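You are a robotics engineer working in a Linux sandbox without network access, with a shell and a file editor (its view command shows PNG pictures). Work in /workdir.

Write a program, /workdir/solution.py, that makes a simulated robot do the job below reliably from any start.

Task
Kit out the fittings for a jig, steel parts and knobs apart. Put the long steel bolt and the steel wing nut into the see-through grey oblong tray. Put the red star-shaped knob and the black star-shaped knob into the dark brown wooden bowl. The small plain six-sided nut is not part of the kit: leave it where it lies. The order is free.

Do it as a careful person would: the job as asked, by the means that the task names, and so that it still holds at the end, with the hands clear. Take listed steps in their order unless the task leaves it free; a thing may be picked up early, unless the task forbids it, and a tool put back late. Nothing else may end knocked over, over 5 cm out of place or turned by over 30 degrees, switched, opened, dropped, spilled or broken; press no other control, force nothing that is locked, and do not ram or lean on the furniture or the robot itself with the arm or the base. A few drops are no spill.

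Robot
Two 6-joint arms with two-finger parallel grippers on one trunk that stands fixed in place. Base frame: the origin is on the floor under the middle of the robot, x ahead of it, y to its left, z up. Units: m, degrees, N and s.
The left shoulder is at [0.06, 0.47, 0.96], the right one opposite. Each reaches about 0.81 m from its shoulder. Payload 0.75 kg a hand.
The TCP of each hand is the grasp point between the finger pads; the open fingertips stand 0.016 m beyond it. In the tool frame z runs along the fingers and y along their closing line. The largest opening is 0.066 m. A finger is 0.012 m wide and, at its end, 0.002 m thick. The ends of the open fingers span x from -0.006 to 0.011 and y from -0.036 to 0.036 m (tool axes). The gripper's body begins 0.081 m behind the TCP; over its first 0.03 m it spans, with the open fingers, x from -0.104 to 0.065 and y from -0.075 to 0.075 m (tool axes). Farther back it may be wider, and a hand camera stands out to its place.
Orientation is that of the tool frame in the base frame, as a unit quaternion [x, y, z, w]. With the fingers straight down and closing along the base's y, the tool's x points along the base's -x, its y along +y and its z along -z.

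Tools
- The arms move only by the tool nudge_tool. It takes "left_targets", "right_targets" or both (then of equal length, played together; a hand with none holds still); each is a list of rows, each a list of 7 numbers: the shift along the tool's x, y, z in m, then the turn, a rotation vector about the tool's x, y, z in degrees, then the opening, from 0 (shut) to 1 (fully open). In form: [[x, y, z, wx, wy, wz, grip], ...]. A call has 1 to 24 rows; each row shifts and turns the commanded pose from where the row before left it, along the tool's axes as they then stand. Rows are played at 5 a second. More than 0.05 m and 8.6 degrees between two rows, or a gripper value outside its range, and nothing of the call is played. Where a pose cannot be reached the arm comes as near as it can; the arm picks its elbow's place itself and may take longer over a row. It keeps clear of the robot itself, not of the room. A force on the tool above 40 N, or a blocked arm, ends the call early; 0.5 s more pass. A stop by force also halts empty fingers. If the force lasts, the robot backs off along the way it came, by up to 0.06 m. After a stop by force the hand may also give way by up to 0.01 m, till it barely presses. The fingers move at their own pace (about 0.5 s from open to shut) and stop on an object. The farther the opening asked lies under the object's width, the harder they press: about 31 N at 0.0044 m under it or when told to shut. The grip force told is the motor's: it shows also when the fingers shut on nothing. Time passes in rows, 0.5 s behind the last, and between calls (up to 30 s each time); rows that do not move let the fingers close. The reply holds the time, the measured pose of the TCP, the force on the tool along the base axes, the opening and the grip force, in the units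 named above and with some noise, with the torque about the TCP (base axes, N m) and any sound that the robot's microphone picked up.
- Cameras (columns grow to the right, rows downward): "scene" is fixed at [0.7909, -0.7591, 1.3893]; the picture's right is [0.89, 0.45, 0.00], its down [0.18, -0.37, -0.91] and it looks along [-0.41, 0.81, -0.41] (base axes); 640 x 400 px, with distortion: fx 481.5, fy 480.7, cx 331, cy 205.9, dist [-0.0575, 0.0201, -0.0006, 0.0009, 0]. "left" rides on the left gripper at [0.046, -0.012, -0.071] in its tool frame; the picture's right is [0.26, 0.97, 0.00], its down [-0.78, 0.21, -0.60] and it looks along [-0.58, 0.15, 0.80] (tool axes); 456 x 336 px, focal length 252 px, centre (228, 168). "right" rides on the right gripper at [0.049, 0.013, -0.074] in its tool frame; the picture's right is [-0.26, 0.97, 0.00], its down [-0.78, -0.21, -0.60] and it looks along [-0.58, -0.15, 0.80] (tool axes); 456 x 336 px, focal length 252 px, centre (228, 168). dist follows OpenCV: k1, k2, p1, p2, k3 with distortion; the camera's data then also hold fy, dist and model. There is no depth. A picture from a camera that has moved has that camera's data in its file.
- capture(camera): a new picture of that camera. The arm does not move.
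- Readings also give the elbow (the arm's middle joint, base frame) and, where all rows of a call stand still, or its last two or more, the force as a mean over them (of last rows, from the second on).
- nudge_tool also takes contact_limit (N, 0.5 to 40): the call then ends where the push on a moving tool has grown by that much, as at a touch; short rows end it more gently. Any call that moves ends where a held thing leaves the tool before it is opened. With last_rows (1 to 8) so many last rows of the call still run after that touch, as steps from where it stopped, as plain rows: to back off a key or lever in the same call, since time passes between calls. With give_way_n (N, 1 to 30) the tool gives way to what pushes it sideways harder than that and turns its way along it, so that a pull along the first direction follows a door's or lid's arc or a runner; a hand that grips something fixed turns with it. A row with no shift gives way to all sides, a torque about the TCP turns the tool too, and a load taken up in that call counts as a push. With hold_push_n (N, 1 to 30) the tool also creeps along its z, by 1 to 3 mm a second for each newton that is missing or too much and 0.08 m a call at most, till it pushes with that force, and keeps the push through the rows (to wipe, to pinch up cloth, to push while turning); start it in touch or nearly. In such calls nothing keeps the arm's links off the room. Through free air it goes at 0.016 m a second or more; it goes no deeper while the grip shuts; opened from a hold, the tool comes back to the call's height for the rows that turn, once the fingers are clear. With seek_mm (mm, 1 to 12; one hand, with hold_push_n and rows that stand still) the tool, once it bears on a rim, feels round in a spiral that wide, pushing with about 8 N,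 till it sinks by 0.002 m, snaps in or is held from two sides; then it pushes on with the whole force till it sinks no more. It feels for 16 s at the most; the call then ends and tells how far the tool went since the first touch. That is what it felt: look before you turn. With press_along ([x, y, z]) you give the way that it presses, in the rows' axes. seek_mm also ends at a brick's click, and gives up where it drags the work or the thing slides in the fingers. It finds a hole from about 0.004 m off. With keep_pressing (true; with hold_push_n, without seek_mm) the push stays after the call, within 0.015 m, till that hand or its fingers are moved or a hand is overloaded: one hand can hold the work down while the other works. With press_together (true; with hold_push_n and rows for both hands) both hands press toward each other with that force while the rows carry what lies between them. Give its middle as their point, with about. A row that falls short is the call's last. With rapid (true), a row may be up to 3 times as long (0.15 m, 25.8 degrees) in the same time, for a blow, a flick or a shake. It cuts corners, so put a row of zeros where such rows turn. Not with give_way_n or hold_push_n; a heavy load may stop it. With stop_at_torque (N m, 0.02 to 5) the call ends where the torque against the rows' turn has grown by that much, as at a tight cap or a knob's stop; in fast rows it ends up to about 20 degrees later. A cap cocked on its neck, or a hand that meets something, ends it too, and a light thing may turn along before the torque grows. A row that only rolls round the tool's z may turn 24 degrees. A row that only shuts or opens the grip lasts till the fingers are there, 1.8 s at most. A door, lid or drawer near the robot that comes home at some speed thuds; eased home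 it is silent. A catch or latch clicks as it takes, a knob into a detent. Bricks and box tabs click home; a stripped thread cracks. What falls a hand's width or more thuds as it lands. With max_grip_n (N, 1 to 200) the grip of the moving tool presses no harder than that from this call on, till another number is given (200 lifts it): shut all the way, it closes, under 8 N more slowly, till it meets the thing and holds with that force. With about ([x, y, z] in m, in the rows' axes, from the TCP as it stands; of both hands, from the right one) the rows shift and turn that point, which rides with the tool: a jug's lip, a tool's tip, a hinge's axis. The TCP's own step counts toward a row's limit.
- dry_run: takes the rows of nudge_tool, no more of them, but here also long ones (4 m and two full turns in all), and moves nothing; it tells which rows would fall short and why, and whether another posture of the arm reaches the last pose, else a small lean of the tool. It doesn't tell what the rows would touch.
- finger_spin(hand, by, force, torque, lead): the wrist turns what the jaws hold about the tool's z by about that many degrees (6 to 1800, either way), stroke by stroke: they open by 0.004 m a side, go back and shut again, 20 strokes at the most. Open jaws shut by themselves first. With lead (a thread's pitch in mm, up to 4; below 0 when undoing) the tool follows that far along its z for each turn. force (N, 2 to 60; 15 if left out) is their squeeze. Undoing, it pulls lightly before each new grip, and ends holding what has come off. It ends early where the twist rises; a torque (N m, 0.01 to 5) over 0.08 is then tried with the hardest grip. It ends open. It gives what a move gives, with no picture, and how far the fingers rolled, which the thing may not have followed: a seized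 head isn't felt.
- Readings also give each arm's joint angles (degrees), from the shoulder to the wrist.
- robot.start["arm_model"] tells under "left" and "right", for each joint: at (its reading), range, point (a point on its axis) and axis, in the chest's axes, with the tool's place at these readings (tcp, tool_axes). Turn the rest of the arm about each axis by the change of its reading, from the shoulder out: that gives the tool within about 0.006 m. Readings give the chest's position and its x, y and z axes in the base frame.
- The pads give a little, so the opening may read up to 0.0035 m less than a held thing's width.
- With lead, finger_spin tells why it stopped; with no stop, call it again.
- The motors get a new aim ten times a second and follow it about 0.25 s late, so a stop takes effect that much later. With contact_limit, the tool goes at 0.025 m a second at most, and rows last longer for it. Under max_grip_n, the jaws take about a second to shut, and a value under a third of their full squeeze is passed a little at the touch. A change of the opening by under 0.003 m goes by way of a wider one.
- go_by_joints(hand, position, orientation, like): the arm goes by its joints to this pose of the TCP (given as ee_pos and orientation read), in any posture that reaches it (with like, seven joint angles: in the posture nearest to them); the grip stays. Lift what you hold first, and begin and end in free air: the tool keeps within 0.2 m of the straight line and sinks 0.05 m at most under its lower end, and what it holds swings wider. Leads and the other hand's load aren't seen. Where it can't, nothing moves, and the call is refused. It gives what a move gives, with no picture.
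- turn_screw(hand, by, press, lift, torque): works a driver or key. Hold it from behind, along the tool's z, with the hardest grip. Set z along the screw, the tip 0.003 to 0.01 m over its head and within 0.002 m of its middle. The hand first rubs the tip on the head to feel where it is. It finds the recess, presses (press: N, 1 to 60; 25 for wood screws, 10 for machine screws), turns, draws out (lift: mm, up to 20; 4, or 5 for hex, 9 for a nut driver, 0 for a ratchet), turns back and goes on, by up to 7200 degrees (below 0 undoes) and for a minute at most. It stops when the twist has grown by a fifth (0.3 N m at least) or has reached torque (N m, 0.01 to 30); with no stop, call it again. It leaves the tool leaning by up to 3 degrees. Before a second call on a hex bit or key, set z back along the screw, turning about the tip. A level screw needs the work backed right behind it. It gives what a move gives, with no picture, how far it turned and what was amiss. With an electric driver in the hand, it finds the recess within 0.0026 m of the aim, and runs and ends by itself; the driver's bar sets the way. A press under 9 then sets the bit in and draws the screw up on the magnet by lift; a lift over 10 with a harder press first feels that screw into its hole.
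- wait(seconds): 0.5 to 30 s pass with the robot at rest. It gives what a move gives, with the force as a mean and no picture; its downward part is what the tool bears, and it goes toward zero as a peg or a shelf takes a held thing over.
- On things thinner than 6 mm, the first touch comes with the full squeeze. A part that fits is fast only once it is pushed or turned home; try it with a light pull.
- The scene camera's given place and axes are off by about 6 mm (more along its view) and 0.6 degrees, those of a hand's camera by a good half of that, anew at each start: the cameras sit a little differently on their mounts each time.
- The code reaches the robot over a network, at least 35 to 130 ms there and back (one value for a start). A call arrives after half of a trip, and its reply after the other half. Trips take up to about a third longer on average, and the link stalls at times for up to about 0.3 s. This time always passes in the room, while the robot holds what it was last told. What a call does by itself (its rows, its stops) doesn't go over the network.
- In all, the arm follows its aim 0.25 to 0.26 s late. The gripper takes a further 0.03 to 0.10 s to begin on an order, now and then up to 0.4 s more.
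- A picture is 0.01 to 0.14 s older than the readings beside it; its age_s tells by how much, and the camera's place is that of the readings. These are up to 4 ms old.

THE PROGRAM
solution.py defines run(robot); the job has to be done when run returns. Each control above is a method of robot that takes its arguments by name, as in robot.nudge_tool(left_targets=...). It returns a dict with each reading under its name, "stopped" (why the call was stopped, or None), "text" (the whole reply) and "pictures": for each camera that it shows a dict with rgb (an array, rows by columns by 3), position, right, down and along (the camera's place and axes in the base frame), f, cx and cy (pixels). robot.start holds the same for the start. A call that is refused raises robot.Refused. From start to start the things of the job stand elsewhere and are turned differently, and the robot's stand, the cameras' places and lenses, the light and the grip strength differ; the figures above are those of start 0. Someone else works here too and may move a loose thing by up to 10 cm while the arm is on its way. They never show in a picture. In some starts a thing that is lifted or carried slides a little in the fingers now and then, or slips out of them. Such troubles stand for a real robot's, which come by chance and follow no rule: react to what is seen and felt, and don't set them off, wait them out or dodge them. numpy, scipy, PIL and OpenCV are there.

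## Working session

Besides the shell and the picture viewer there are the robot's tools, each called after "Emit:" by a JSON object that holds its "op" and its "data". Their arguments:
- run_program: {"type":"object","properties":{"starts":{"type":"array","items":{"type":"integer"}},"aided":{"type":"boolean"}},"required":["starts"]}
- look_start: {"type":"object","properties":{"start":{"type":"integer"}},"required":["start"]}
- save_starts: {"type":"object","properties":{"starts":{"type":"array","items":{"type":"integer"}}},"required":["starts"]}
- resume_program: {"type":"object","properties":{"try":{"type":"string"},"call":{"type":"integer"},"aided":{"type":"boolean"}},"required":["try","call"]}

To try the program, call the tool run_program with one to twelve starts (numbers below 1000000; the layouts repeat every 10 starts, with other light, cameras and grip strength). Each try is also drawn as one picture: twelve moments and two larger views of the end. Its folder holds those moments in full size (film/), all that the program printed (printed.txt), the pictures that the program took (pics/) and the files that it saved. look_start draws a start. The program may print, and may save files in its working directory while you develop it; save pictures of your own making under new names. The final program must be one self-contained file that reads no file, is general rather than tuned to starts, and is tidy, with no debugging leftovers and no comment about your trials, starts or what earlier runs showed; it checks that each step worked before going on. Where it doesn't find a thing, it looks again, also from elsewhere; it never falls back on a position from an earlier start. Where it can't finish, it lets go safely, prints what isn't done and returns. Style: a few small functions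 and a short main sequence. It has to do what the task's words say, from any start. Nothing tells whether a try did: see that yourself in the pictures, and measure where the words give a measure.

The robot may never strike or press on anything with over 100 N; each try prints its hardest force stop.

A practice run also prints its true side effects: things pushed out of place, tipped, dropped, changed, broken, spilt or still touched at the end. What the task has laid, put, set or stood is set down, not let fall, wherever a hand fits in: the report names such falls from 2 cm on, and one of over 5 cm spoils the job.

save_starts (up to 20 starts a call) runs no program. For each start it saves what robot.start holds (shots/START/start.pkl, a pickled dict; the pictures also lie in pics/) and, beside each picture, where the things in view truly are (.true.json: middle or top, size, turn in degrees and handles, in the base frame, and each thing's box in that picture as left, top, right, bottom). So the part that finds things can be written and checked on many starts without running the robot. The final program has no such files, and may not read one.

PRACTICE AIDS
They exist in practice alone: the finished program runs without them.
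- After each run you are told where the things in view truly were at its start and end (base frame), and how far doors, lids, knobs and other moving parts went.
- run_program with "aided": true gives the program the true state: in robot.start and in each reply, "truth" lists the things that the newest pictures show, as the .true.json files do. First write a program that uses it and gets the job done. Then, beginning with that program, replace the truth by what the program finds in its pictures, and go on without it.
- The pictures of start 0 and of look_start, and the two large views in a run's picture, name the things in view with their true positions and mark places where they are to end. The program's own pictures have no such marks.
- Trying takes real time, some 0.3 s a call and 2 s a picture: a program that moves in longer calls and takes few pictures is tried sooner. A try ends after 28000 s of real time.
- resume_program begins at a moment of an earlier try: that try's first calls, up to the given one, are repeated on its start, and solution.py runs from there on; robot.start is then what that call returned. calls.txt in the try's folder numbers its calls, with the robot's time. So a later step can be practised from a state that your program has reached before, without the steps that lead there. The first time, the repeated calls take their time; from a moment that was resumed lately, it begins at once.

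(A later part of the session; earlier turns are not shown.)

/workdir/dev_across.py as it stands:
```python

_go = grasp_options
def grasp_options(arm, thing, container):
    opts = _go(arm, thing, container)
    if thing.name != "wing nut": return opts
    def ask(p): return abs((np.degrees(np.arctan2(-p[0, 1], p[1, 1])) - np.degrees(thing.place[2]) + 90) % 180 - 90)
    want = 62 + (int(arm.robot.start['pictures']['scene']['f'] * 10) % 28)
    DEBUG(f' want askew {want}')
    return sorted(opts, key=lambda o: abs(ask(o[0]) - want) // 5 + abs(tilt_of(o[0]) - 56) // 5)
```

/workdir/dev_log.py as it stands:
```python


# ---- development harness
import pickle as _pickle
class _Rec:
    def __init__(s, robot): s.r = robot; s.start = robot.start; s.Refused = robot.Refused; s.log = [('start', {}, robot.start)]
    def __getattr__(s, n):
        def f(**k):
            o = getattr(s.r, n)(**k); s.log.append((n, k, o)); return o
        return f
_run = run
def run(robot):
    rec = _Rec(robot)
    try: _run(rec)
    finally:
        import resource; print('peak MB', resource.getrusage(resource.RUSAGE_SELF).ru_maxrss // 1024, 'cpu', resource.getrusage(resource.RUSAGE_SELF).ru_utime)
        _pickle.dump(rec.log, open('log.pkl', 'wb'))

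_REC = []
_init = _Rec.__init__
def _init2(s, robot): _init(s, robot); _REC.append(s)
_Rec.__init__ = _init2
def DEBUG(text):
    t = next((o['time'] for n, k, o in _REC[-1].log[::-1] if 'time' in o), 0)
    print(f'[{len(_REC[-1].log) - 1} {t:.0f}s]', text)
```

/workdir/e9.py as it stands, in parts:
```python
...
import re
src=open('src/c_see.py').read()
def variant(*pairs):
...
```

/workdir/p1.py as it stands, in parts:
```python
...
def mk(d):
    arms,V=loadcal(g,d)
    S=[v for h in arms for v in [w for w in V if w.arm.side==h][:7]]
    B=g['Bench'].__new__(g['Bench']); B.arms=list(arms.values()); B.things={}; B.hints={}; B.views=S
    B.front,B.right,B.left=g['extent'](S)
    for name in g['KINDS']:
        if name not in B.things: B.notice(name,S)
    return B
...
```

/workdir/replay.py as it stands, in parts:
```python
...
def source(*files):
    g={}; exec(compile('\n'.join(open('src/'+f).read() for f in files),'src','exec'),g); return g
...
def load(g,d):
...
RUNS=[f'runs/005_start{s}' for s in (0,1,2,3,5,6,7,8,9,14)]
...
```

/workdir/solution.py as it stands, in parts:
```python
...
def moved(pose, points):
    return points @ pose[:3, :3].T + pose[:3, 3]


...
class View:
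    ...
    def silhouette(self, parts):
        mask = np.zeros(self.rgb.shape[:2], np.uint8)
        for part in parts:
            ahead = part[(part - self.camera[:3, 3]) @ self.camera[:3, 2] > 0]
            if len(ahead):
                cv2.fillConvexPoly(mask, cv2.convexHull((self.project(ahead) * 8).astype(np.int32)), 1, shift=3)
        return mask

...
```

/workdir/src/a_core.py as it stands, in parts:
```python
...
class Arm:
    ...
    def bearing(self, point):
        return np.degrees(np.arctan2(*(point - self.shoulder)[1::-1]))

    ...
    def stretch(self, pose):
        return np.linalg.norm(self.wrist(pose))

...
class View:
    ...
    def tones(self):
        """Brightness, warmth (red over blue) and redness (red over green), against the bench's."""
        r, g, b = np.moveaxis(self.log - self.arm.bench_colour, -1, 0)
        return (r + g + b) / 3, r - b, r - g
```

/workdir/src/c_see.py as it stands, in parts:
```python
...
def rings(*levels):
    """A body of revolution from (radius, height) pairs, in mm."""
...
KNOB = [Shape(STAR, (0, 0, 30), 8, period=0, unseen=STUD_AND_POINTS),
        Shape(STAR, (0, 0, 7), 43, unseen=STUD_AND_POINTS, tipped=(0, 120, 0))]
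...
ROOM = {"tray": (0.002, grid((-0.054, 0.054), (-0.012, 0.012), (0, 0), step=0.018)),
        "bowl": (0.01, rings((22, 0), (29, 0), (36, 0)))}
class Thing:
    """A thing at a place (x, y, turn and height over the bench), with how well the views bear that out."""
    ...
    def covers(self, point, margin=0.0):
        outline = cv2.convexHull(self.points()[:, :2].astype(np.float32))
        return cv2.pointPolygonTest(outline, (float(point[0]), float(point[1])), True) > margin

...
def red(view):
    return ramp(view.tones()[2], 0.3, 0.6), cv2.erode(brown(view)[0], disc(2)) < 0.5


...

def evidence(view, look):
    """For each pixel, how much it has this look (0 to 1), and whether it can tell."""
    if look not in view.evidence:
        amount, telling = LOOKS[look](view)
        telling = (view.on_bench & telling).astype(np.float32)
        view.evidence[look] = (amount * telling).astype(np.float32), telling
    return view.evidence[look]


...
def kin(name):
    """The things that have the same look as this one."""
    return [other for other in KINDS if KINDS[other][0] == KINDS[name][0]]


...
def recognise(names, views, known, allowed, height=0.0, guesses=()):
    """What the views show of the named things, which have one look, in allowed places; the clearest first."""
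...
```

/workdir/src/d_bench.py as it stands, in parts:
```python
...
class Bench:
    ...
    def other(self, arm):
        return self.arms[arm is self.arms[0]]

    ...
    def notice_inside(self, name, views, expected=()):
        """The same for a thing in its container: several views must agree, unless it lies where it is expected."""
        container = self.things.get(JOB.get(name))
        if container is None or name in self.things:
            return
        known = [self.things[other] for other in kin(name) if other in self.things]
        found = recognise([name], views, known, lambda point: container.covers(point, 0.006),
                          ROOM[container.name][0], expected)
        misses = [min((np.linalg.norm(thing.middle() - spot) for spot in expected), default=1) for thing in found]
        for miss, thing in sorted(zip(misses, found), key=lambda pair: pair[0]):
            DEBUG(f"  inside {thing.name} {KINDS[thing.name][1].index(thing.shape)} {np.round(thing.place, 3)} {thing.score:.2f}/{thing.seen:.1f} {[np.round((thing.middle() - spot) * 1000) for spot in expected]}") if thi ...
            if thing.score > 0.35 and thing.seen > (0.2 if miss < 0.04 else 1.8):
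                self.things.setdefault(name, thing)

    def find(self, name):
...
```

View /workdir/v/a.png

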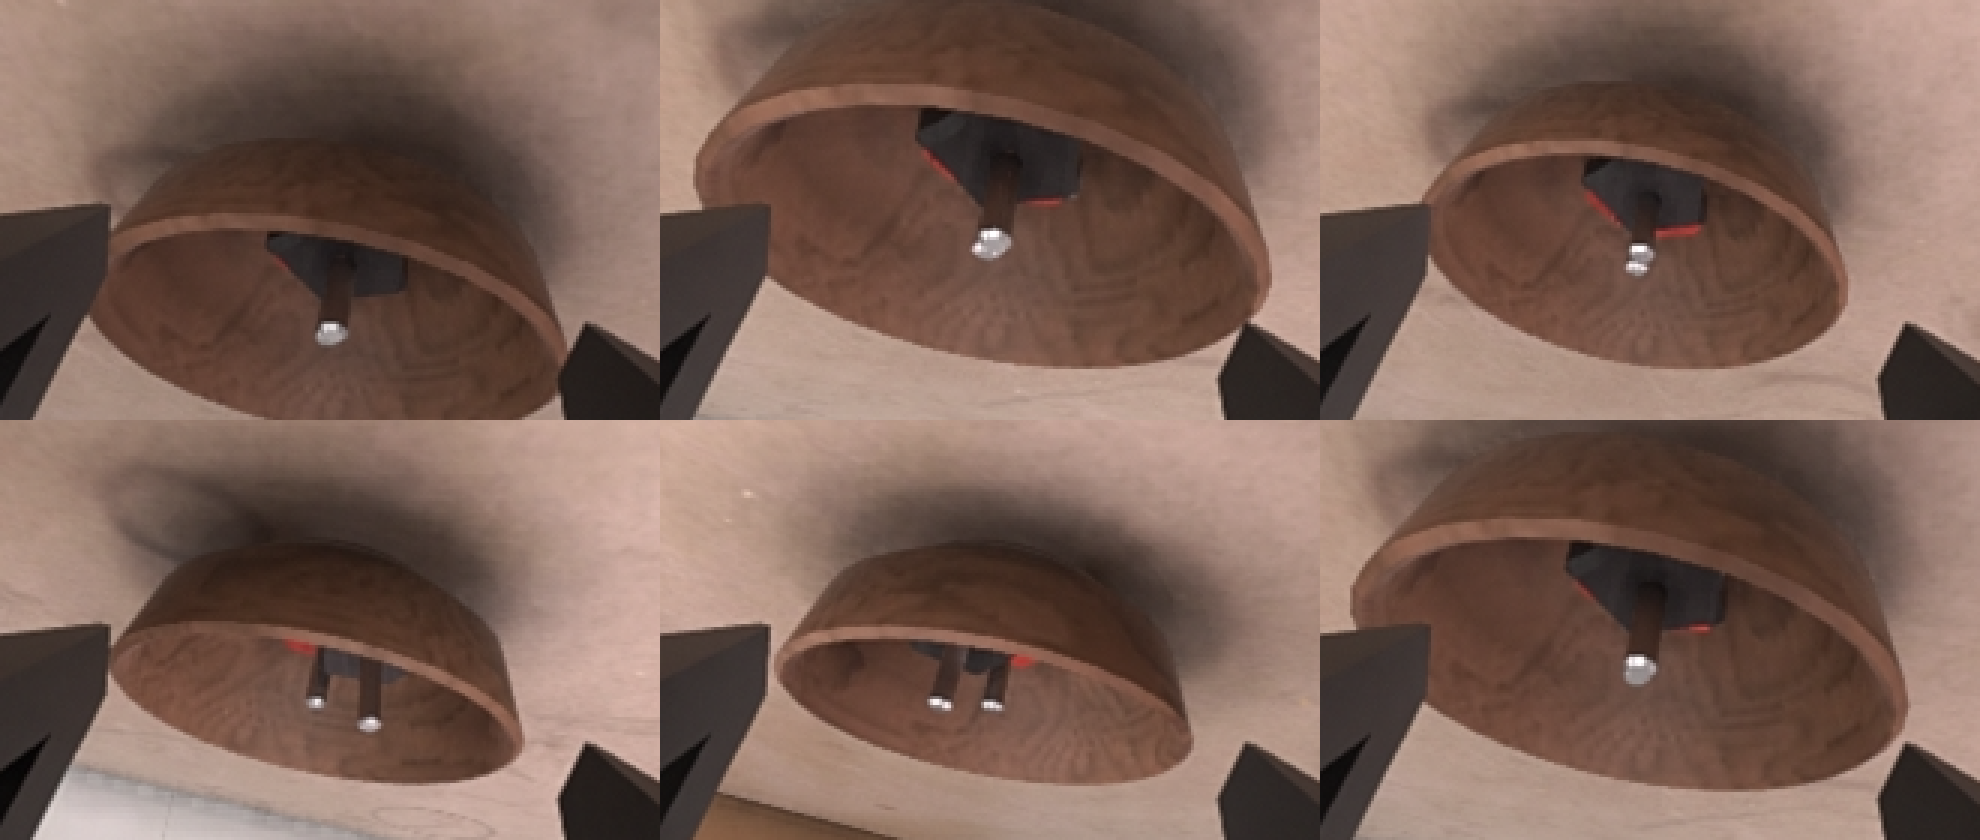

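```bash
cd /workdir && cat > s1.py <<'E'
from replay import *
import cv2,re
g=source('a_core.py','b_calib.py','c_see.py'); g['DEBUG']=lambda t:0
seen=set(); ds=[]
for d in sorted(glob.glob('runs/0[012]*_start*'))[::-1]:
    s=d.split('start')[1]
    if d[5:8]<'008' or d[5:8] in('016','017','018','024') or s in seen: continue
    try: txt=open(d+'/printed.txt').read(); open(d+'/log.pkl')
    except Exception: continue
    m=re.search(r'(?:true|truly)',txt); seen.add(s); ds.append(d)
for d in ds[int(sys.argv[1])::2]:
    try: arms,V=load(g,d)
    except Exception as e: print(d,'ERR',e); continue
    for a in arms.values():
        a.bench_colour=np.median(np.vstack([v.log[v.on_bench] for v in V[:16] if v.arm is a]),0)
    out=[]
    for v in V:
        wood=(g['brown'](v)[0]>.5)&v.on_bench
        n,lab,st,_=cv2.connectedComponentsWithStats(cv2.morphologyEx(wood.astype(np.uint8),cv2.MORPH_OPEN,g['disc'](3)))
        if n<2 or st[1:,4].max()<2500: out.append('.'); continue
        k=1+st[1:,4].argmax(); hull=cv2.convexHull(np.argwhere(lab==k)[:,::-1].astype(np.int32))
        m=cv2.erode(cv2.fillConvexPoly(np.zeros(wood.shape,np.uint8),hull,1),g['disc'](4))>0
        r=v.tones()[2][m&v.free]
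        out.append('%.2f'%r.max() if r.max()<.6 else '[%d/%d]'%((r>.6).sum(),(r>.7).sum()))
    print(d[5:],' '.join(x for x in out if x!='.'),flush=True)
E
(timeout 550 python3 s1.py 0 > o0.txt 2>&1 & timeout 550 python3 s1.py 1 > o1.txt 2>&1; wait); cat o0.txt o1.txt | cut -c1-330
```

```text
025_start32 0.30 0.31 0.33 0.27 0.25 0.26 0.26 0.27 0.27 0.27 0.27 0.28 0.27 0.27 0.32 0.29 [66/58] [354/320] [1029/960] [183/147] [189/164] [202/172] [439/403] [17/4] [473/432] [754/661]
025_start2 0.29 0.29 0.29 0.28 0.25 0.25 0.26 0.26 0.24 0.26 0.24 0.29 0.25 0.26 0.25 0.31 0.28 [1/0] [289/241] [1140/1080] [186/155] [164/126] [127/103] 0.36 0.58 0.49 0.54 [22/0] [10/0] [12/3] [50/11] [20/12] [10/6] [7/0] [26/12] 0.59 0.29 0.24 [37/25] 0.16 [48/32] [4/0] [37/21] 0.52
023_start7 0.15 0.16 0.18 0.17 0.17 0.23 0.24 0.25 0.22 0.23 0.23 0.18 0.20 0.20 0.20 0.23 0.23 0.24 0.24 0.24 0.29 0.26 [71/61] [2282/2201] [371/334] [1138/1020] [133/119] [1517/1410] [1068/962]
023_start1 0.16 0.29 0.17 0.20 0.17 0.16 0.24 0.27 0.25 0.22 0.26 0.25 0.27 0.26 0.26 0.25 0.26 0.25 0.26 0.24 [14/9] [296/256] [2198/2099] [326/277] [305/211] [287/216] [1057/945] 0.25 [1458/1306] [1136/1051]
022_start8 0.28 0.25 0.26 0.27 0.28 0.24 0.26 0.25 0.29 0.25 0.24 0.24 0.27 0.24 0.34 0.31 0.32 0.32 [65/54] [358/317] [2376/2245] [374/337] [386/355] [381/335] [479/413] [231/210] [368/307] [712/642] [639/562]
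022_start0 0.23 0.23 0.26 0.25 0.25 0.26 0.26 0.25 0.25 0.25 0.26 0.26 0.24 0.27 0.31 0.33 0.33 [103/76] [2015/1916] [395/341] [412/352] [454/401] [1288/1211] [1372/1266] [1410/1314]
021_start14 0.27 0.25 0.27 0.24 0.24 0.24 0.24 0.25 0.24 0.25 0.25 [135/121] [365/318] [1773/1690] [392/352] [416/369] [2957/2864] [1728/1636] [1578/1474]
021_start10 0.24 0.25 0.25 0.25 0.25 0.27 0.25 0.26 0.25 0.25 0.28 0.29 0.28 0.26 0.26 0.25 0.26 0.28 0.30 0.32 [196/161] [393/337] [2297/2165] [354/311] [350/296] [866/803] [1217/1096] [952/864]
020_start42 0.27 0.29 0.28 0.25 0.23 0.24 0.26 0.26 0.26 0.26 0.26 0.25 0.29 0.25 0.25 0.25 0.29 0.27 [18/11] [335/300] [791/729] [150/125] [153/124] [282/248] 0.29 0.28 [313/278] [469/425]
020_start12 0.29 0.31 0.31 0.27 0.25 0.25 0.24 0.27 0.26 0.26 0.25 0.32 0.25 0.25 0.26 0.33 0.31 0.44 [352/322] [742/673] [155/129] [166/136] [181/156] [474/429] 0.55 0.52 [200/165] [646/592]
019_start48 0.25 0.24 0.28 0.26 0.26 0.24 0.24 0.24 0.31 0.24 0.24 0.24 0.31 0.27 0.29 0.32 0.32 0.31 [70/62] [392/349] [2432/2337] [379/339] [394/358] [384/348] [492/441] [200/185] [379/339] [730/651] [634/581]
012_start47 0.15 0.15 0.18 0.17 0.14 0.27 0.25 0.28 0.22 0.25 0.24 0.17 0.18 0.19 0.19 0.25 0.25 0.24 0.25 0.25 0.30 0.26 [139/124] [373/311] [2418/2336] [379/338] [365/278] [1020/933] [166/50] [1412/1291] [941/846]
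012_start44 0.26 0.25 0.25 0.27 0.26 0.24 0.25 0.25 0.26 0.25 0.25 0.25 [254/233] [415/379] [2156/2075] [396/355] [404/357] [423/370] [431/359] [1725/1560] [1681/1552]
012_start40 0.25 0.28 0.25 0.24 0.25 0.25 0.25 0.25 0.25 0.31 0.35 0.32 0.25 0.25 0.27 0.29 0.30 [229/204] [391/343] [2278/2176] [412/361] [409/347] [378/324] [747/675] [949/880] [729/669]
012_start38 0.27 0.25 0.24 0.28 0.30 0.26 0.25 0.25 0.25 0.31 0.25 0.25 0.25 0.30 0.26 0.29 0.32 0.32 0.32 [157/137] [387/357] [2048/1938] [387/358] [386/349] [1009/903] [172/159] [463/430] [1498/1354] [1029/916]
011_start4 0.28 0.24 0.26 0.25 0.25 0.24 0.24 0.24 0.24 0.24 0.25 0.24 0.25 [897/817] [1966/1869] [349/305] [342/299] [319/281] [276/227] [1351/1151] [1428/1334]
010_start36 0.26 0.26 0.26 0.29 0.26 0.26 0.25 0.25 0.26 0.26 0.25 0.24 [224/199] [409/368] [2223/2145] [378/338] [326/294] [396/342] [338/290] [419/378] [388/352] [388/351] [420/370] [383/337] [394/348] [782/710] [959/881] [697/616]
010_start33 0.29 0.25 0.27 0.27 0.26 0.25 0.26 0.26 0.25 0.26 0.25 0.26 0.24 [240/216] [415/369] [2390/2306] [398/358] [414/371] [416/378] [626/547] [743/663] [626/549]
010_start30 0.24 0.24 0.24 0.26 0.25 0.25 0.24 0.25 0.29 0.28 0.29 0.25 0.24 0.25 0.26 0.29 0.29 0.30 [315/276] [424/377] [2033/1878] [398/350] [396/344] [327/276] [453/404] [589/520] [441/380]
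009_start28 0.26 0.24 0.24 0.25 0.24 0.24 0.24 0.23 0.29 0.24 0.24 0.25 0.28 0.24 0.29 0.30 0.30 0.31 [3/0] [393/352] [2077/1958] [383/327] [368/326] [376/329] [378/341] [337/262] [137/125] [399/365] [534/447] [472/402]
009_start25 0.28 0.25 0.24 0.25 0.28 0.25 0.25 0.26 0.24 0.26 0.26 0.25 0.23 0.26 [139/126] [382/342] [2248/2174] [379/325] [390/343] [331/276] [805/725] [1098/1014] [716/642]
025_start3 0.28 0.27 0.26 0.27 0.24 0.25 0.25 0.26 0.24 0.25 0.26 0.26 0.24 0.22 [211/184] [422/381] [2406/2337] [414/362] [431/382] [430/394] [763/695] [1014/938] [884/799]
025_start13 0.29 0.24 0.25 0.24 0.24 0.25 0.24 0.24 0.24 0.25 0.24 0.27 0.23 0.27 [32/24] [373/338] [2179/2082] [379/339] [387/346] [381/344] [750/681] [1096/1017] [857/774]
023_start17 0.14 0.15 0.17 0.16 0.16 0.24 0.25 0.27 0.22 0.24 0.23 0.16 0.18 0.18 0.18 0.23 0.23 0.23 0.24 0.24 0.24 0.24 0.30 0.25 [140/130] [2301/2216] [387/341] [386/332] [423/374] [1605/1515] [1746/1639] [1566/1466]
022_start9 0.27 0.24 0.26 0.26 0.24 0.27 0.23 0.24 0.23 0.24 0.24 0.23 0.25 [215/202] [374/342] [2244/2100] [375/338] [378/341] [379/346] [489/426] [1655/1545] [1633/1499]
022_start5 0.29 0.29 0.26 0.26 0.29 0.30 0.26 0.26 0.26 0.28 0.27 0.27 0.27 0.25 0.26 0.25 0.27 0.25 [158/142] [379/345] [2035/1937] [343/310] [347/310] [373/344] [645/576] [35/32] [910/820] [716/649]
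021_start15 0.26 0.24 0.25 0.24 0.27 0.27 0.27 0.26 0.27 0.27 0.25 [94/81] [374/335] [2248/2167] [368/328] [385/338] [394/361] [707/638] [980/889] [746/673]
021_start11 0.15 0.15 0.20 0.15 0.15 0.25 0.27 0.25 0.24 0.24 0.27 0.26 0.26 0.27 0.27 0.26 0.28 0.24 [91/85] [364/333] [1882/1779] [321/282] [327/291] [277/245] [2407/2203] 0.27 [1784/1700] [2009/1841]
020_start52 0.28 0.30 0.30 0.26 0.26 0.25 0.27 0.27 0.28 0.26 0.26 0.26 0.26 0.30 0.25 0.25 0.26 0.30 0.28 [58/50] [316/276] [724/667] [181/146] [154/123] [238/218] 0.49 0.52 [278/258] [381/348]
020_start22 0.29 0.30 0.30 0.29 0.25 0.26 0.26 0.29 0.26 0.26 0.26 0.27 0.27 0.26 0.31 0.28 [29/23] [351/316] [1285/1152] [215/186] [195/166] [106/74] [34/20] [277/237] [242/205]
019_start50 0.25 0.26 0.25 0.25 0.26 0.27 0.26 0.27 0.26 0.26 0.25 0.30 0.31 0.31 0.26 0.26 0.26 0.26 0.28 0.29 0.30 [170/140] [380/337] [2233/2092] [367/317] [392/346] [78/51] [1549/1421] [1514/1400] [1603/1461]
013_start41 0.15 0.15 0.26 0.15 0.16 0.24 0.27 0.28 0.22 0.25 0.27 0.27 0.27 0.26 0.28 0.29 0.30 0.27 0.28 0.23 0.16 0.32 0.16 0.15 0.26 0.25 0.26 0.31 0.25 [109/100] [2394/2305] [312/277] [314/286] [316/284] [1120/1032] [1470/1353] [1128/1029]
012_start45 0.25 0.26 0.26 0.27 0.28 0.26 0.27 0.27 0.25 0.26 0.26 0.24 [126/98] [386/347] [2192/2107] [360/317] [384/346] [395/354] [670/601] [942/863] [625/558]
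012_start43 0.29 0.24 0.27 0.25 0.25 0.25 0.24 0.25 0.24 0.25 0.24 0.25 0.22 [172/148] [409/376] [2344/2261] [392/346] [398/365] [377/342] [636/567] [771/698] [615/528]
012_start39 0.29 0.26 0.28 0.27 0.25 0.27 0.25 0.25 0.25 0.26 0.24 0.24 0.26 [184/173] [370/335] [2233/2065] [369/328] [368/328] [685/597] [1654/1559] [1957/1862]
011_start6 0.26 0.24 0.26 0.25 0.25 0.25 0.25 0.25 0.25 0.25 0.25 0.25 0.24 [1371/1295] [2292/2193] [418/374] 0.23 [429/391] [2524/2388] [1946/1863] [2415/2302]
010_start37 0.15 0.17 0.19 0.17 0.18 0.23 0.24 0.29 0.22 0.23 0.24 0.17 0.19 0.16 0.18 0.24 0.18 0.18 0.18 0.17 0.25 0.25 0.23 0.26 0.24 0.33 0.27 [118/99] [408/364] [2173/2088] [377/341] [386/347] [367/322] [830/760] [100/85] [1159/1069] [823/746]
010_start35 0.30 0.26 0.26 0.26 0.28 0.28 0.27 0.27 0.28 0.29 0.27 0.25 [147/112] [380/340] [2077/1994] [372/336] [381/347] [393/353] [642/593] [842/769] [645/584] [402/361] [447/398] [624/571]
010_start31 0.17 0.32 0.17 0.23 0.18 0.17 0.25 0.29 0.28 0.23 0.27 0.27 0.28 0.27 0.26 0.26 0.27 0.26 0.28 0.25 [81/71] [345/322] [2446/2351] [288/263] [296/260] [316/277] [1203/1096] [1570/1467] [1293/1178]
009_start29 0.30 0.24 0.26 0.28 0.28 0.27 0.25 0.26 0.25 0.25 0.25 0.25 0.26 [101/90] [343/313] [2171/2021] [348/304] [357/317] [339/305] [525/472] [1111/1008] [1002/870]
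009_start26 0.29 0.27 0.26 0.23 0.25 0.25 0.25 0.25 0.25 0.26 0.25 [384/347] [337/310] [1975/1902] [330/303] 0.25 [323/290] [359/312] [1680/1588] [1720/1638] [1699/1602]
008_start27 0.16 0.16 0.19 0.17 0.29 0.26 0.31 0.26 0.26 0.17 0.20 0.20 0.20 0.27 0.26 0.26 0.27 0.26 0.30 0.26 [216/202] [404/373] [2373/2298] [406/368] [417/382] [1070/992] [46/31] [1246/1152] [1075/983]
```

```bash
cd /workdir && python3 - <<'E'
p='src/c_see.py'; s=open(p).read()
s=s.replace('''def evidence(view, look):''','''def red_peeps_out(bowl, view):
    """Whether any red shows in the bowl's mouth: the red knob may lie all but hidden under the other."""
    mouth = view.silhouette([moved(bowl.pose, rings((60, 55)))]) * view.free
    return np.count_nonzero(red(view)[0] * mouth > 0.6) > 2


def evidence(view, look):''')
open(p,'w').write(s)
p='src/d_bench.py'; s=open(p).read()
old='''        known = [self.things[other] for other in kin(name) if other in self.things]
        found = recognise([name], views, known, lambda point: container.covers(point, 0.006),
                          ROOM[container.name][0], expected)
'''
new='''        known, floor = [self.things[other] for other in kin(name) if other in self.things], ROOM[container.name][0]
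        found = recognise([name], views, known, lambda point: container.covers(point, 0.006), floor, expected)
'''
assert old in s; s=s.replace(old,new)
old='''                self.things.setdefault(name, thing)
'''
new=old+'''        if name == "red knob" and any(red_peeps_out(container, view) for view in views):
            DEBUG(f"  peeps {name in self.things}")
            self.things.setdefault(name, Thing(name, KNOB[0], container.place + [0, 0, 0, floor]))
'''
assert old in s; s=s.replace(old,new)
open(p,'w').write(s)
E
cat src/*.py dev_log.py dev_across.py > solution.py; python3 -c "import solution"; for s in 32 13 3; do grep -E "^[a-z ]+: |stop|gripped| grasp |want" runs/025_start$s/printed.txt | cut -c1-150; echo; done
```

```text
[34 46s]  grasp bolt right margin 3 tilt 36 heading 44 yaw 234 open 0.066 D 0.568
[51 77s]  gripped bolt 0.0085 30.9 at [ 5.3 -1.   9.2]
[67 99s]  want askew 81
[67 99s]  grasp wing nut right margin 3 tilt 60 heading 46 yaw -27 open 0.066 D 0.603
[82 115s]  gripped wing nut 0.0016 30.9 at [ 7.9 -0.3  8.4]
[100 138s]  grasp red knob left margin 3 tilt 46 heading -25 yaw 0 open 0.066 D 0.444
[114 155s]  gripped red knob 0.0062 31.1 at [5.5 0.1 5. ]
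[131 178s]  grasp black knob left margin 3 tilt 70 heading -17 yaw 0 open 0.066 D 0.604
[146 194s]  gripped black knob 0.0065 30.8 at [ 5.1 -0.6  0.1]

[34 45s]  grasp bolt right margin 3 tilt 32 heading 26 yaw 208 open 0.066 D 0.452
[48 71s]  gripped bolt 0.0083 20.2 at [6.2 1.3 9.7]
[67 94s]  want askew 80
[67 94s]  grasp wing nut right margin 3 tilt 52 heading 47 yaw 123 open 0.066 D 0.501
[82 109s]  gripped wing nut 0.0348 20.2 at [11.  -0.2  6.4]
[99 130s]  grasp red knob left margin 3 tilt 10 heading -22 yaw 0 open 0.066 D 0.508
red knob: it is not where it was
[109 143s]  grasp red knob left margin 3 tilt 10 heading -13 yaw 0 open 0.066 D 0.480
[121 156s]  gripped red knob 0.0067 19.6 at [2.6 0.7 7.7]
[136 178s]  grasp black knob left margin 3 tilt 44 heading -24 yaw 0 open 0.066 D 0.566
[157 200s]  gripped black knob 0.0066 20.2 at [5.3 0.2 4.6]

[34 46s]  grasp bolt right margin 3 tilt 32 heading 26 yaw 206 open 0.066 D 0.453
[48 72s]  gripped bolt 0.0086 25.7 at [5.6 0.5 9.8]
bolt: it slipped out of the fingers
[61 89s]  grasp bolt right margin 3 tilt 32 heading 27 yaw 208 open 0.066 D 0.442
[75 105s]  gripped bolt 0.0085 25.0 at [5.5 0.9 9.9]
[95 129s]  want askew 62
[95 129s]  grasp wing nut right margin 3 tilt 52 heading 67 yaw 126 open 0.066 D 0.534
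[110 146s]  gripped wing nut 0.0115 24.5 at [9.8 1.5 7.5]
[129 169s]  grasp red knob left margin 3 tilt 10 heading -22 yaw 0 open 0.066 D 0.509
[145 189s]  gripped red knob 0.0065 25.3 at [ 2.4 -0.1  7.3]
[164 217s]  grasp black knob left margin 3 tilt 44 heading -24 yaw 0 open 0.066 D 0.567
[181 236s]  gripped black knob 0.0063 25.0 at [7.2 1.  5.3]
```

Emit:
{"op": "run_program", "data": {"starts": [2,12], "aided": true}}

```text
start 2: the program ran to its end; ended at 246 s after 190 calls; force stops 0; side effects: none; picture: runs/026_start2/film.png
truly, at the start (base frame, m): bolt middle [0.69, -0.302, 0.939], turned -125.0 degrees; clear parts tray middle [0.507, -0.135, 0.947], turned 134.0 degrees; wing nut middle [0.762, -0.178, 0.94], turned 154.0 degrees; star knob middle [0.557, 0.244, 0.95], turned -26.0 degrees; turned walnut bowl middle [0.695, 0.103, 0.957], turned -14.0 degrees; star knob middle [0.793, 0.255, 0.95], turned 40.0 degrees
truly, at the end (base frame, m): bolt middle [0.517, -0.124, 0.942], turned -143.0 degrees; clear parts tray middle [0.507, -0.135, 0.947], turned 134.0 degrees; wing nut middle [0.474, -0.164, 0.943], turned -132.0 degrees; star knob middle [0.693, 0.11, 0.956], turned -38.0 degrees; turned walnut bowl middle [0.695, 0.103, 0.957], turned -14.0 degrees; star knob middle [0.673, 0.095, 0.969], turned 21.0 degrees
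truly, parts that move: end chest top drawer slides from 0 (shut) to 420 (open) mm: 0 at the start, 0 to 0 on the way, 0 at the end; end chest second drawer slides from 0 (shut) to 420 (open) mm: 0 at the start, 0 to 0 on the way, 0 at the end
1 -1.320e-01  3.777e+00  2.000e-03] 0.50/1.0 [array([1., 0., 0.])]
[171 220s]   inside bolt 0 [ 0.553 -0.107  0.822  0.002] 0.28/1.0 [array([33., 29.,  0.])]
[171 220s]   way left [0.3  0.05 1.2 ] gap 0.163
[172 222s]    go left err [2.1 0.7 1.8] turn 0.3 D 0.545 F [-7.0, 14.0, -13.5] open 0.0659 
[173 223s]    go right err [1.3 3.9 5.3] turn 1.1 D 0.560 F [6.8, 6.3, -2.6] open 0.066 
[174 224s]    go right err [-1.8 -1.5 -1.9] turn 1.0 D 0.560 F [17.4, 13.8, 8.2] open 0.066 
[175 224s]   follow tray [1.9 2.6 1.1 0. ] 0.94/1.0
[175 224s]   inside wing nut 0 [ 0.477 -0.174  0.824  0.002] 0.45/1.0 [array([0., 0., 0.])]
[175 224s]   inside wing nut 1 [ 5.580e-01 -1.040e-01  4.138e+00  2.000e-03] 0.23/1.0 [array([80., 72., -2.])]
[175 224s]   way right [ 0.45 -0.09  1.18] gap 0.077
[176 226s]    go right err [ 1.9  1.1 -6.4] turn 1.7 D 0.556 F [4.2, 3.6, -2.5] open 0.066 
[177 227s]    go right err [-0.7  1.5  3.3] turn 0.8 D 0.556 F [14.7, 17.7, 13.2] open 0.066 
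[178 230s]    go left err [ 4.3  2.1 -9. ] turn 1.5 D 0.560 F [-17.6, 9.5, -4.5] open 0.0659 
[179 231s]    go left err [-0.   0.3 -1.2] turn 0.5 D 0.560 F [23.3, -11.9, 6.3] open 0.0659 
[180 231s]   follow bowl [0. 0. 0. 0.] 0.81/1.0
[180 231s]   inside red knob 1 [0.701 0.112 1.447 0.01 ] 0.76/0.4 [array([11., 15., 14.])]
[180 231s]   peeps True
[180 231s]   way right [ 0.45 -0.11  1.18] gap 0.170
[181 233s]    go right err [-0.1  0.   1.4] turn 0.9 D 0.546 F [15.8, 16.1, 13.2] open 0.066 
[182 234s]    go right err [2.7 0.8 1.2] turn 0.2 D 0.546 F [-14.3, -13.6, -14.0] open 0.066 
[183 235s]    go left err [-0.3 -2.1  2.4] turn 0.0 D 0.574 F [-22.6, 14.3, -8.3] open 0.0659 
[184 235s]   follow bowl [ 0.5 -0.5  0.   0. ] 0.81/1.0
[184 235s]   inside black knob 0 [0.693 0.075 0.    0.01 ] 0.84/0.8 [array([-1.,  0.,  0.])]
[185 239s]    go right err [-4.9  1.5 10.6] turn 0.7 D 0.474 F [10.2, 6.1, 7.0] open 0.066 
[186 240s]    go right err [ 2.4  1.6 -3.4] turn 0.8 D 0.474 F [1.2, 2.1, 8.4] open 0.066 
[187 241s]    go right err [-0.2 -0.1 -2.1] turn 0.3 D 0.474 F [8.8, 6.2, 8.6] open 0.066 
[188 244s]    go left err [7.4 0.8 6.3] turn 3.4 D 0.479 F [10.1, -5.5, 8.4] open 0.0659 
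[189 245s]    go left err [ 1.  -0.2 -0.1] turn 0.5 D 0.479 F [10.4, -4.4, 9.4] open 0.0659 
[190 246s]    go left err [-1.1  0.4  0.2] turn 0.3 D 0.479 F [8.2, -1.7, 3.3] open 0.0659 
The bolt is in the tray.
The wing nut is in the tray.
The red knob is in the bowl.
The black knob is in the bowl.
peak MB 476 cpu 25.490739

start 12: the program ran to its end; ended at 332 s after 254 calls; force stops 1, the hardest at 40 N; side effects: none; picture: runs/026_start12/film.png
truly, at the start (base frame, m): bolt middle [0.69, -0.302, 0.939], turned -125.0 degrees; clear parts tray middle [0.507, -0.135, 0.947], turned 134.0 degrees; wing nut middle [0.762, -0.178, 0.94], turned 154.0 degrees; star knob middle [0.557, 0.244, 0.95], turned -26.0 degrees; turned walnut bowl middle [0.695, 0.103, 0.957], turned -14.0 degrees; star knob middle [0.792, 0.255, 0.95], turned 40.0 degrees
truly, at the end (base frame, m): bolt middle [0.481, -0.162, 0.942], turned -144.0 degrees; clear parts tray middle [0.507, -0.135, 0.947], turned 134.0 degrees; wing nut middle [0.801, -0.13, 0.94], turned -164.0 degrees; star knob middle [0.698, 0.097, 0.956], turned -28.0 degrees; turned walnut bowl middle [0.695, 0.103, 0.957], turned -14.0 degrees; star knob middle [0.676, 0.119, 0.969], turned 32.0 degrees
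truly, parts that move: end chest top drawer slides from 0 (shut) to 420 (open) mm: 0 at the start, 0 to 0 on the way, 0 at the end; end chest second drawer slides from 0 (shut) to 420 (open) mm: 0 at the start, 0 to 0 on the way, 0 at the end
  want askew 82
wing nut: neither hand can get at it
[237 303s]   way left [0.53 0.05 1.1 ] gap 0.182
[238 303s]   cand wing nut 0 [ 0.803 -0.149  0.324  0.   ] 0.82/1.0
[238 303s]   cand bolt 0 [0.788 0.098 0.387 0.   ] 0.49/0.4
[238 303s]  want askew 82
[238 303s]  want askew 82
[238 303s]  want askew 82
[238 303s]  want askew 82
wing nut: neither hand can get at it
[238 303s]   way left [0.53 0.05 1.1 ] gap 0.183
[239 303s]   cand wing nut 0 [ 0.803 -0.15   0.373  0.   ] 0.82/1.0
[239 303s]   cand bolt 0 [0.791 0.099 0.299 0.   ] 0.50/0.4
[239 303s]  want askew 82
[239 303s]  want askew 82
[239 303s]  want askew 82
[239 303s]  want askew 82
wing nut: neither hand can get at it
[239 303s]   way right [ 0.45 -0.1   1.18] gap 0.075
[240 314s]    go right err [ 3.9  8.8 -2.9] turn 1.1 D 0.550 F [-1.6, -2.3, -10.3] open 0.0659 
[241 315s]    go right err [-0.6  0.7  1.6] turn 0.6 D 0.550 F [15.9, 17.5, 15.2] open 0.0659 
[242 316s]    go right err [ 0.9  0.1 -4.2] turn 0.9 D 0.550 F [-14.3, -15.6, -15.0] open 0.0659 
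[243 318s]    go left err [ 7.  -1.1 -1.4] turn 0.2 D 0.567 F [-21.9, 11.7, -8.1] open 0.0654 
[244 318s]   follow bowl [0. 0. 0. 0.] 0.83/1.0
[244 318s]   inside red knob 0 [0.715 0.05  0.    0.01 ] 0.73/0.2 [array([ 22., -41.,   0.])]
[244 318s]   peeps False
[244 318s]   way right [ 0.45 -0.09  1.18] gap 0.167
[245 320s]    go right err [ 0.3  0.4 -3.6] turn 0.7 D 0.556 F [-15.2, -15.5, -15.3] open 0.0659 
[246 320s]    go right err [0.7 0.9 1.8] turn 0.4 D 0.556 F [3.9, 4.1, -2.0] open 0.0659 
[247 322s]    go left err [ 2.4 -2.1 -0.2] turn 0.4 D 0.566 F [23.4, -13.7, 6.4] open 0.0654 
[248 322s]   follow bowl [-0.5 -0.5  0.   0. ] 0.84/1.0
[248 322s]   inside black knob 0 [0.696 0.096 0.    0.01 ] 0.75/0.7 [array([-1., -1.,  0.])]
[249 325s]    go right err [-6.9 -0.4  6.2] turn 1.6 D 0.472 F [11.0, 7.4, 9.0] open 0.0659 
[250 326s]    go right err [ 1.4 -0.4 -4.6] turn 1.0 D 0.472 F [-10.5, -5.2, -12.9] open 0.0659 
[251 327s]    go right err [-2.6 -1.6  4. ] turn 0.8 D 0.472 F [0.6, -0.6, -8.0] open 0.0659 
[252 330s]    go left err [-5.2 -1.  -9.5] turn 3.8 D 0.481 F [10.2, -6.7, 6.5] open 0.0654 
[253 331s]    go left err [ 3.2 -0.4 -4.9] turn 0.9 D 0.481 F [-8.1, 5.4, -10.6] open 0.0654 
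[254 332s]    go left err [-2.1  1.5  6.9] turn 0.9 D 0.481 F [1.1, 0.7, -8.1] open 0.0654 
The bolt is in the tray.
NOT DONE: the wing nut was not seen in the tray.
The red knob is in the bowl.
The black knob is in the bowl.
peak MB 562 cpu 57.590742
```

```bash
cd /workdir && sed -n '/grasp wing nut/,/grasp red/p' runs/026_start12/printed.txt | grep -v "want" | sed 's/(right hand).*//' | cut -c1-150 | head -70; ls runs/026_start12/pics/*.png | sed 's/.*\///' | sed -n '25,50p' | tr '\n' ' '
```

```text
[72 98s]  grasp wing nut right margin 3 tilt 60 heading 46 yaw -24 open 0.066 D 0.600
[72 98s]   way left [0.32 0.07 1.19] gap 0.175
[73 100s]    go left err [0.7 2.  3.3] turn 0.6 D 0.536 F [8.5, -14.6, 11.4] open 0.0659 
[74 101s]    go left err [ 1.1  0.9 -3.2] turn 0.7 D 0.536 F [-8.6, 12.3, -12.0] open 0.0659 
[76 105s]    go right err [-6.3 -1.3 14.4] turn 2.2 D 0.578 F [-24.3, -5.1, -4.3] open 0.0658 
[77 106s]    go right err [-1.2  1.  -0.9] turn 0.2 D 0.578 F [-20.9, -5.1, -4.8] open 0.0658 
[78 107s]    go right err [-0.4  1.6 -0.5] turn 0.5 D 0.569 F [7.1, 1.1, 6.8] open 0.0658 
[79 107s]   follow tray [ 3.2 -0.6 -2.5  0. ] 0.92/1.0
[80 107s]   follow wing nut [-0.5 -0.5  1.4  0. ] 0.78/1.0
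[81 109s]    go right err [ 4.6 -1.3 -0.3] turn 0.5 D 0.584 F [-32.5, -8.1, -2.3] open 0.0658 
[82 109s]   follow wing nut [0. 0. 0. 0.] 0.74/1.0
[83 111s]    go right err [ 1.5  1.6 -0. ] turn 0.3 D 0.594 F [-33.2, -8.6, -1.4] open 0.0658 
[84 111s]   follow wing nut [-0.5 -1.   4.3  0. ] 0.52/0.8
[85 112s]    go right err [ 1.1 -0.1  2.7] turn 0.2 D 0.599 F [-22.3, -6.0, 3.2] open 0.0658 
[86 113s]    go right err [-0.3  1.2  2.5] turn 0.5 D 0.599 F [33.9, 7.2, -1.2] open 0.0658 
[87 114s]    go right err [-0.6  1.1  2.2] turn 0.4 D 0.599 F [15.5, 1.9, 5.7] open 0.0658 
[88 115s]    go right err [-0.8  0.8  2.2] turn 0.2 D 0.599 F [-30.8, -5.2, 2.0] open 0.0658 
[89 116s]    go right err [0.5 0.3 2.3] turn 0.3 D 0.599 F [-30.7, -5.6, 4.1] open 0.0658 
[90 117s]    go right err [ 0.9 -0.6  1.9] turn 0.5 D 0.599 F [27.1, 7.2, 8.6] open 0.0657 
[91 118s]    go right err [-0.5 -0.5  2.2] turn 0.5 D 0.599 F [14.0, 3.4, 5.8] open 0.0658 
[92 119s]    go right err [ 0.7 -0.4  1.8] turn 0.2 D 0.599 F [21.4, 1.9, 11.1] open 0.0658 
[93 119s]   follow wing nut [-1.9  0.   0.   0. ] 0.42/0.5
[94 121s]  gripped wing nut 0.0 25.6 at [ 7.3  2.1 12.7]
wing nut: the grip missed it
[96 126s]    go right err [  4.2   1.2 -21. ] turn 1.4 D 0.578 F [32.5, 7.2, -0.1] open 0.0182 
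[97 127s]    go right err [-1.9  3.3 -0.1] turn 0.6 D 0.578 F [33.4, 8.5, 1.9] open 0.0182 
[98 128s]   way left [0.5  0.02 1.1 ] gap 0.188
[99 130s]    go left err [ 3.4 -0.8 -7.3] turn 1.7 D 0.551 F [-13.9, 12.9, -5.5] open 0.0659 
[100 131s]    go left err [-1.   0.8 -0.5] turn 0.3 D 0.551 F [15.7, -17.9, 7.8] open 0.0659 
[101 133s]    go right err [-2.5 -0.1 -4.4] turn 1.9 D 0.565 F [-2.8, -1.2, -11.0] open 0.0661 
[102 134s]    go right err [1.5 1.3 2.8] turn 0.6 D 0.565 F [0.8, 1.5, -5.6] open 0.0661 
[103 134s]   cand wing nut 0 [ 0.782 -0.174  2.07   0.   ] 0.72/1.0
[103 134s]  grasp wing nut right margin 3 tilt 60 heading 17 yaw 119 open 0.066 D 0.604
[103 134s]   way left [0.32 0.07 1.19] gap 0.287
[104 137s]    go left err [-5.2  0.9 -5.8] turn 1.2 D 0.536 F [1.7, 0.0, -9.0] open 0.0659 
[105 138s]    go left err [-1.6 -3.3 -4.3] turn 0.8 D 0.536 F [-8.6, 11.8, -12.1] open 0.0659 
[107 141s]    go right err [ 3.8 -0.3 -5.7] turn 1.4 D 0.575 F [-25.8, -13.8, -6.4] open 0.0661 
[108 142s]    go right err [-1.  -0.  -3.1] turn 0.2 D 0.563 F [28.8, 14.8, 2.8] open 0.0661 
[109 142s]   follow tray [ 3.2 -0.6 -2.9  0. ] 0.92/1.0
[110 142s]   follow wing nut [-2.4 -1.  10.   0. ] 0.77/1.0
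[111 144s]    go right err [ 1.7 -2.9  7.3] turn 0.2 D 0.581 F [-29.0, -13.5, -1.8] open 0.0661 
[112 145s]    go right err [ 3.1 -2.7 -3.3] turn 0.6 D 0.581 F [-7.7, -5.0, 1.9] open 0.0661 
[113 145s]   follow wing nut [ 0.  -0.5 -1.4  0. ] 0.69/1.0
[114 147s]    go right err [ 1.3  2.1 -5.9] turn 0.5 D 0.593 F [-30.5, -17.6, -0.6] open 0.0661 
[115 148s]    go right err [0.1 0.3 1.4] turn 0.4 D 0.593 F [-27.4, -14.2, -2.5] open 0.0661 stopped in row 4 
[116 149s]    go right err [ 1.2 -0.  -3.5] turn 0.3 D 0.593 F [18.5, 8.4, 3.6] open 0.0661 
[117 149s]   follow wing nut [0. 0. 0. 0.] 0.53/0.6
[118 151s]    go right err [1.4 1.9 8.9] turn 0.9 D 0.601 F [-30.2, -15.3, 9.8] open 0.0661 
[119 152s]    go right err [-0.1  1.4  1.1] turn 0.8 D 0.601 F [28.5, 16.6, 6.2] open 0.066 
[120 153s]    go right err [-0.6  0.8  0.7] turn 0.3 D 0.601 F [-25.4, -13.7, 6.4] open 0.0657 
[121 153s]   follow wing nut [-1.9  0.   7.2  0. ] 0.52/0.4
[122 155s]  gripped wing nut 0.0002 25.4 at [ 6.3 -0.3 12.2]
wing nut: the grip missed it
[124 159s]    go right err [ -2.4   1.3 -37.6] turn 0.6 D 0.579 F [29.3, 16.4, 0.2] open 0.018 
[125 161s]    go right err [-1.4  2.5  8.1] turn 0.7 D 0.579 F [-10.6, -4.6, -8.1] open 0.018 
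[126 162s]    go right err [ 2.4 -0.6  1.4] turn 0.7 D 0.579 F [-5.3, -1.9, 2.9] open 0.018 
[127 164s]   way left [0.51 0.04 1.1 ] gap 0.186
[128 166s]    go left err [3.  2.4 0.8] turn 1.2 D 0.548 F [-15.4, 13.9, -6.7] open 0.0659 
[129 167s]    go left err [ 1.5  0.5 -0.6] turn 0.4 D 0.548 F [17.9, -16.5, 6.2] open 0.0659 
[130 169s]    go right err [1.4 4.5 8.9] turn 1.1 D 0.550 F [23.9, 12.1, 5.9] open 0.0659 
[131 170s]    go right err [ 0.6 -0.7 -0.6] turn 0.3 D 0.550 F [6.8, 3.6, -3.4] open 0.0659 
[132 170s]   cand wing nut 0 [ 0.803 -0.149  0.298  0.   ] 0.82/1.0
wing nut: neither hand can get at it
[132 170s]   way left [0.53 0.05 1.1 ] gap 0.183
[133 173s]    go left err [-1.1 -0.3  0.3] turn 0.3 D 0.550 F [-14.2, 13.1, -7.2] open 0.0659 
[134 174s]    go right err [ 1.4 -0.4  2.1] turn 0.4 D 0.580 F [-28.2, -14.6, -11.6] open 0.0659 
[135 174s]   cand wing nut 0 [ 0.805 -0.149  0.374  0.   ] 0.82/1.0
[135 174s]   cand wing nut 1 [0.796 0.103 6.184 0.   ] 0.35/0.3
wing nut: neither hand can get at it
[135 174s]   way left [0.53 0.05 1.1 ] gap 0.182
073_left.png 076_left.png 087_right.png 095_left.png 096_right.png 099_right.png 101_right.png 111_right.png 123_right.png 130_left.png 131_right.png 135_right.png 139_right.png 144_right.png 156_right.png 160_right.png 162_right.png 164_right.png 167_right.png 169_right.png 176_right.png 177_left.png 179_left.png 181_left.png 190_left.png 196_right.png 
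```

```bash
cd /workdir && cat > p9.py <<'E'
from p1 import *
g['DEBUG']=lambda t:0
B=mk(RUNS[2]); th0=B.things['wing nut']; co=B.things['tray']; arm=B.arms[0]
for out in (0,-.03):
  print('dist',np.linalg.norm((th0.position-arm.shoulder)[:2])+out)
  for yaw in range(0,180,15):
    d=(th0.position-arm.shoulder)[:2]; d/=np.linalg.norm(d)
    th=g['Thing']('wing nut',th0.shape,(*(th0.place[:2]+d*out),np.radians(yaw),0)); B.things['wing nut']=th
    try: a,p,op=g['plan_grasp'](B,th,co)
    except g['Trouble'] as t: print(yaw,t); continue
    h=np.degrees(np.arctan2(-p[0,1],p[1,1]))
    print(yaw,a.side,'tilt %.0f swing %.0f askew %.0f D %.3f'%(g['tilt_of'](p),h-a.bearing(th.position),abs((h-yaw+90)%180-90),a.stretch(p)),np.round(g['moved'](np.linalg.inv(p)@th.pose,th.shape.grip)*1000,1))
E
python3 p9.py | grep -v cand
```

```text
dist 0.7557200102540182
0 right tilt 60 swing -10 askew 11 D 0.591 [10.1  0.   4. ]
15 right tilt 60 swing -0 askew 6 D 0.588 [10.1  0.   4. ]
30 right tilt 60 swing 5 askew 4 D 0.588 [10.1 -0.   4. ]
45 right tilt 60 swing 10 askew 14 D 0.591 [10.1  0.   4. ]
60 right tilt 60 swing 15 askew 24 D 0.595 [10.1 -0.   4. ]
75 right tilt 60 swing 15 askew 39 D 0.595 [10.1 -0.   4. ]
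90 right tilt 60 swing 15 askew 54 D 0.595 [10.1 -0.   4. ]
105 right tilt 60 swing 15 askew 69 D 0.595 [10.1 -0.   4. ]
120 right tilt 60 swing -20 askew 61 D 0.601 [10.1 -0.   4. ]
135 right tilt 60 swing -20 askew 46 D 0.601 [10.1 -0.   4. ]
150 right tilt 60 swing -15 askew 36 D 0.595 [10.1 -0.   4. ]
165 right tilt 60 swing -10 askew 26 D 0.591 [10.1  0.   4. ]
dist 0.7257200102540182
0 right tilt 54 swing -10 askew 11 D 0.575 [10.  -0.   6.1]
15 right tilt 54 swing -5 askew 1 D 0.573 [10.  -0.   6.1]
30 right tilt 54 swing 5 askew 4 D 0.572 [10.  -0.   6.1]
45 right tilt 56 swing 15 askew 9 D 0.574 [10.1 -0.   5.5]
60 right tilt 56 swing 20 askew 19 D 0.579 [10.1 -0.   5.5]
75 right tilt 56 swing 20 askew 34 D 0.579 [10.1 -0.   5.5]
90 right tilt 56 swing 20 askew 49 D 0.579 [10.1 -0.   5.5]
105 right tilt 52 swing 25 askew 59 D 0.594 [ 9.8 -0.   6.8]
120 right tilt 60 swing -30 askew 51 D 0.588 [10.1  0.   4. ]
135 right tilt 60 swing -30 askew 36 D 0.588 [10.1  0.   4. ]
150 right tilt 60 swing -25 askew 26 D 0.579 [10.1 -0.   4. ]
165 right tilt 58 swing -20 askew 16 D 0.576 [10.1  0.   4.8]
```

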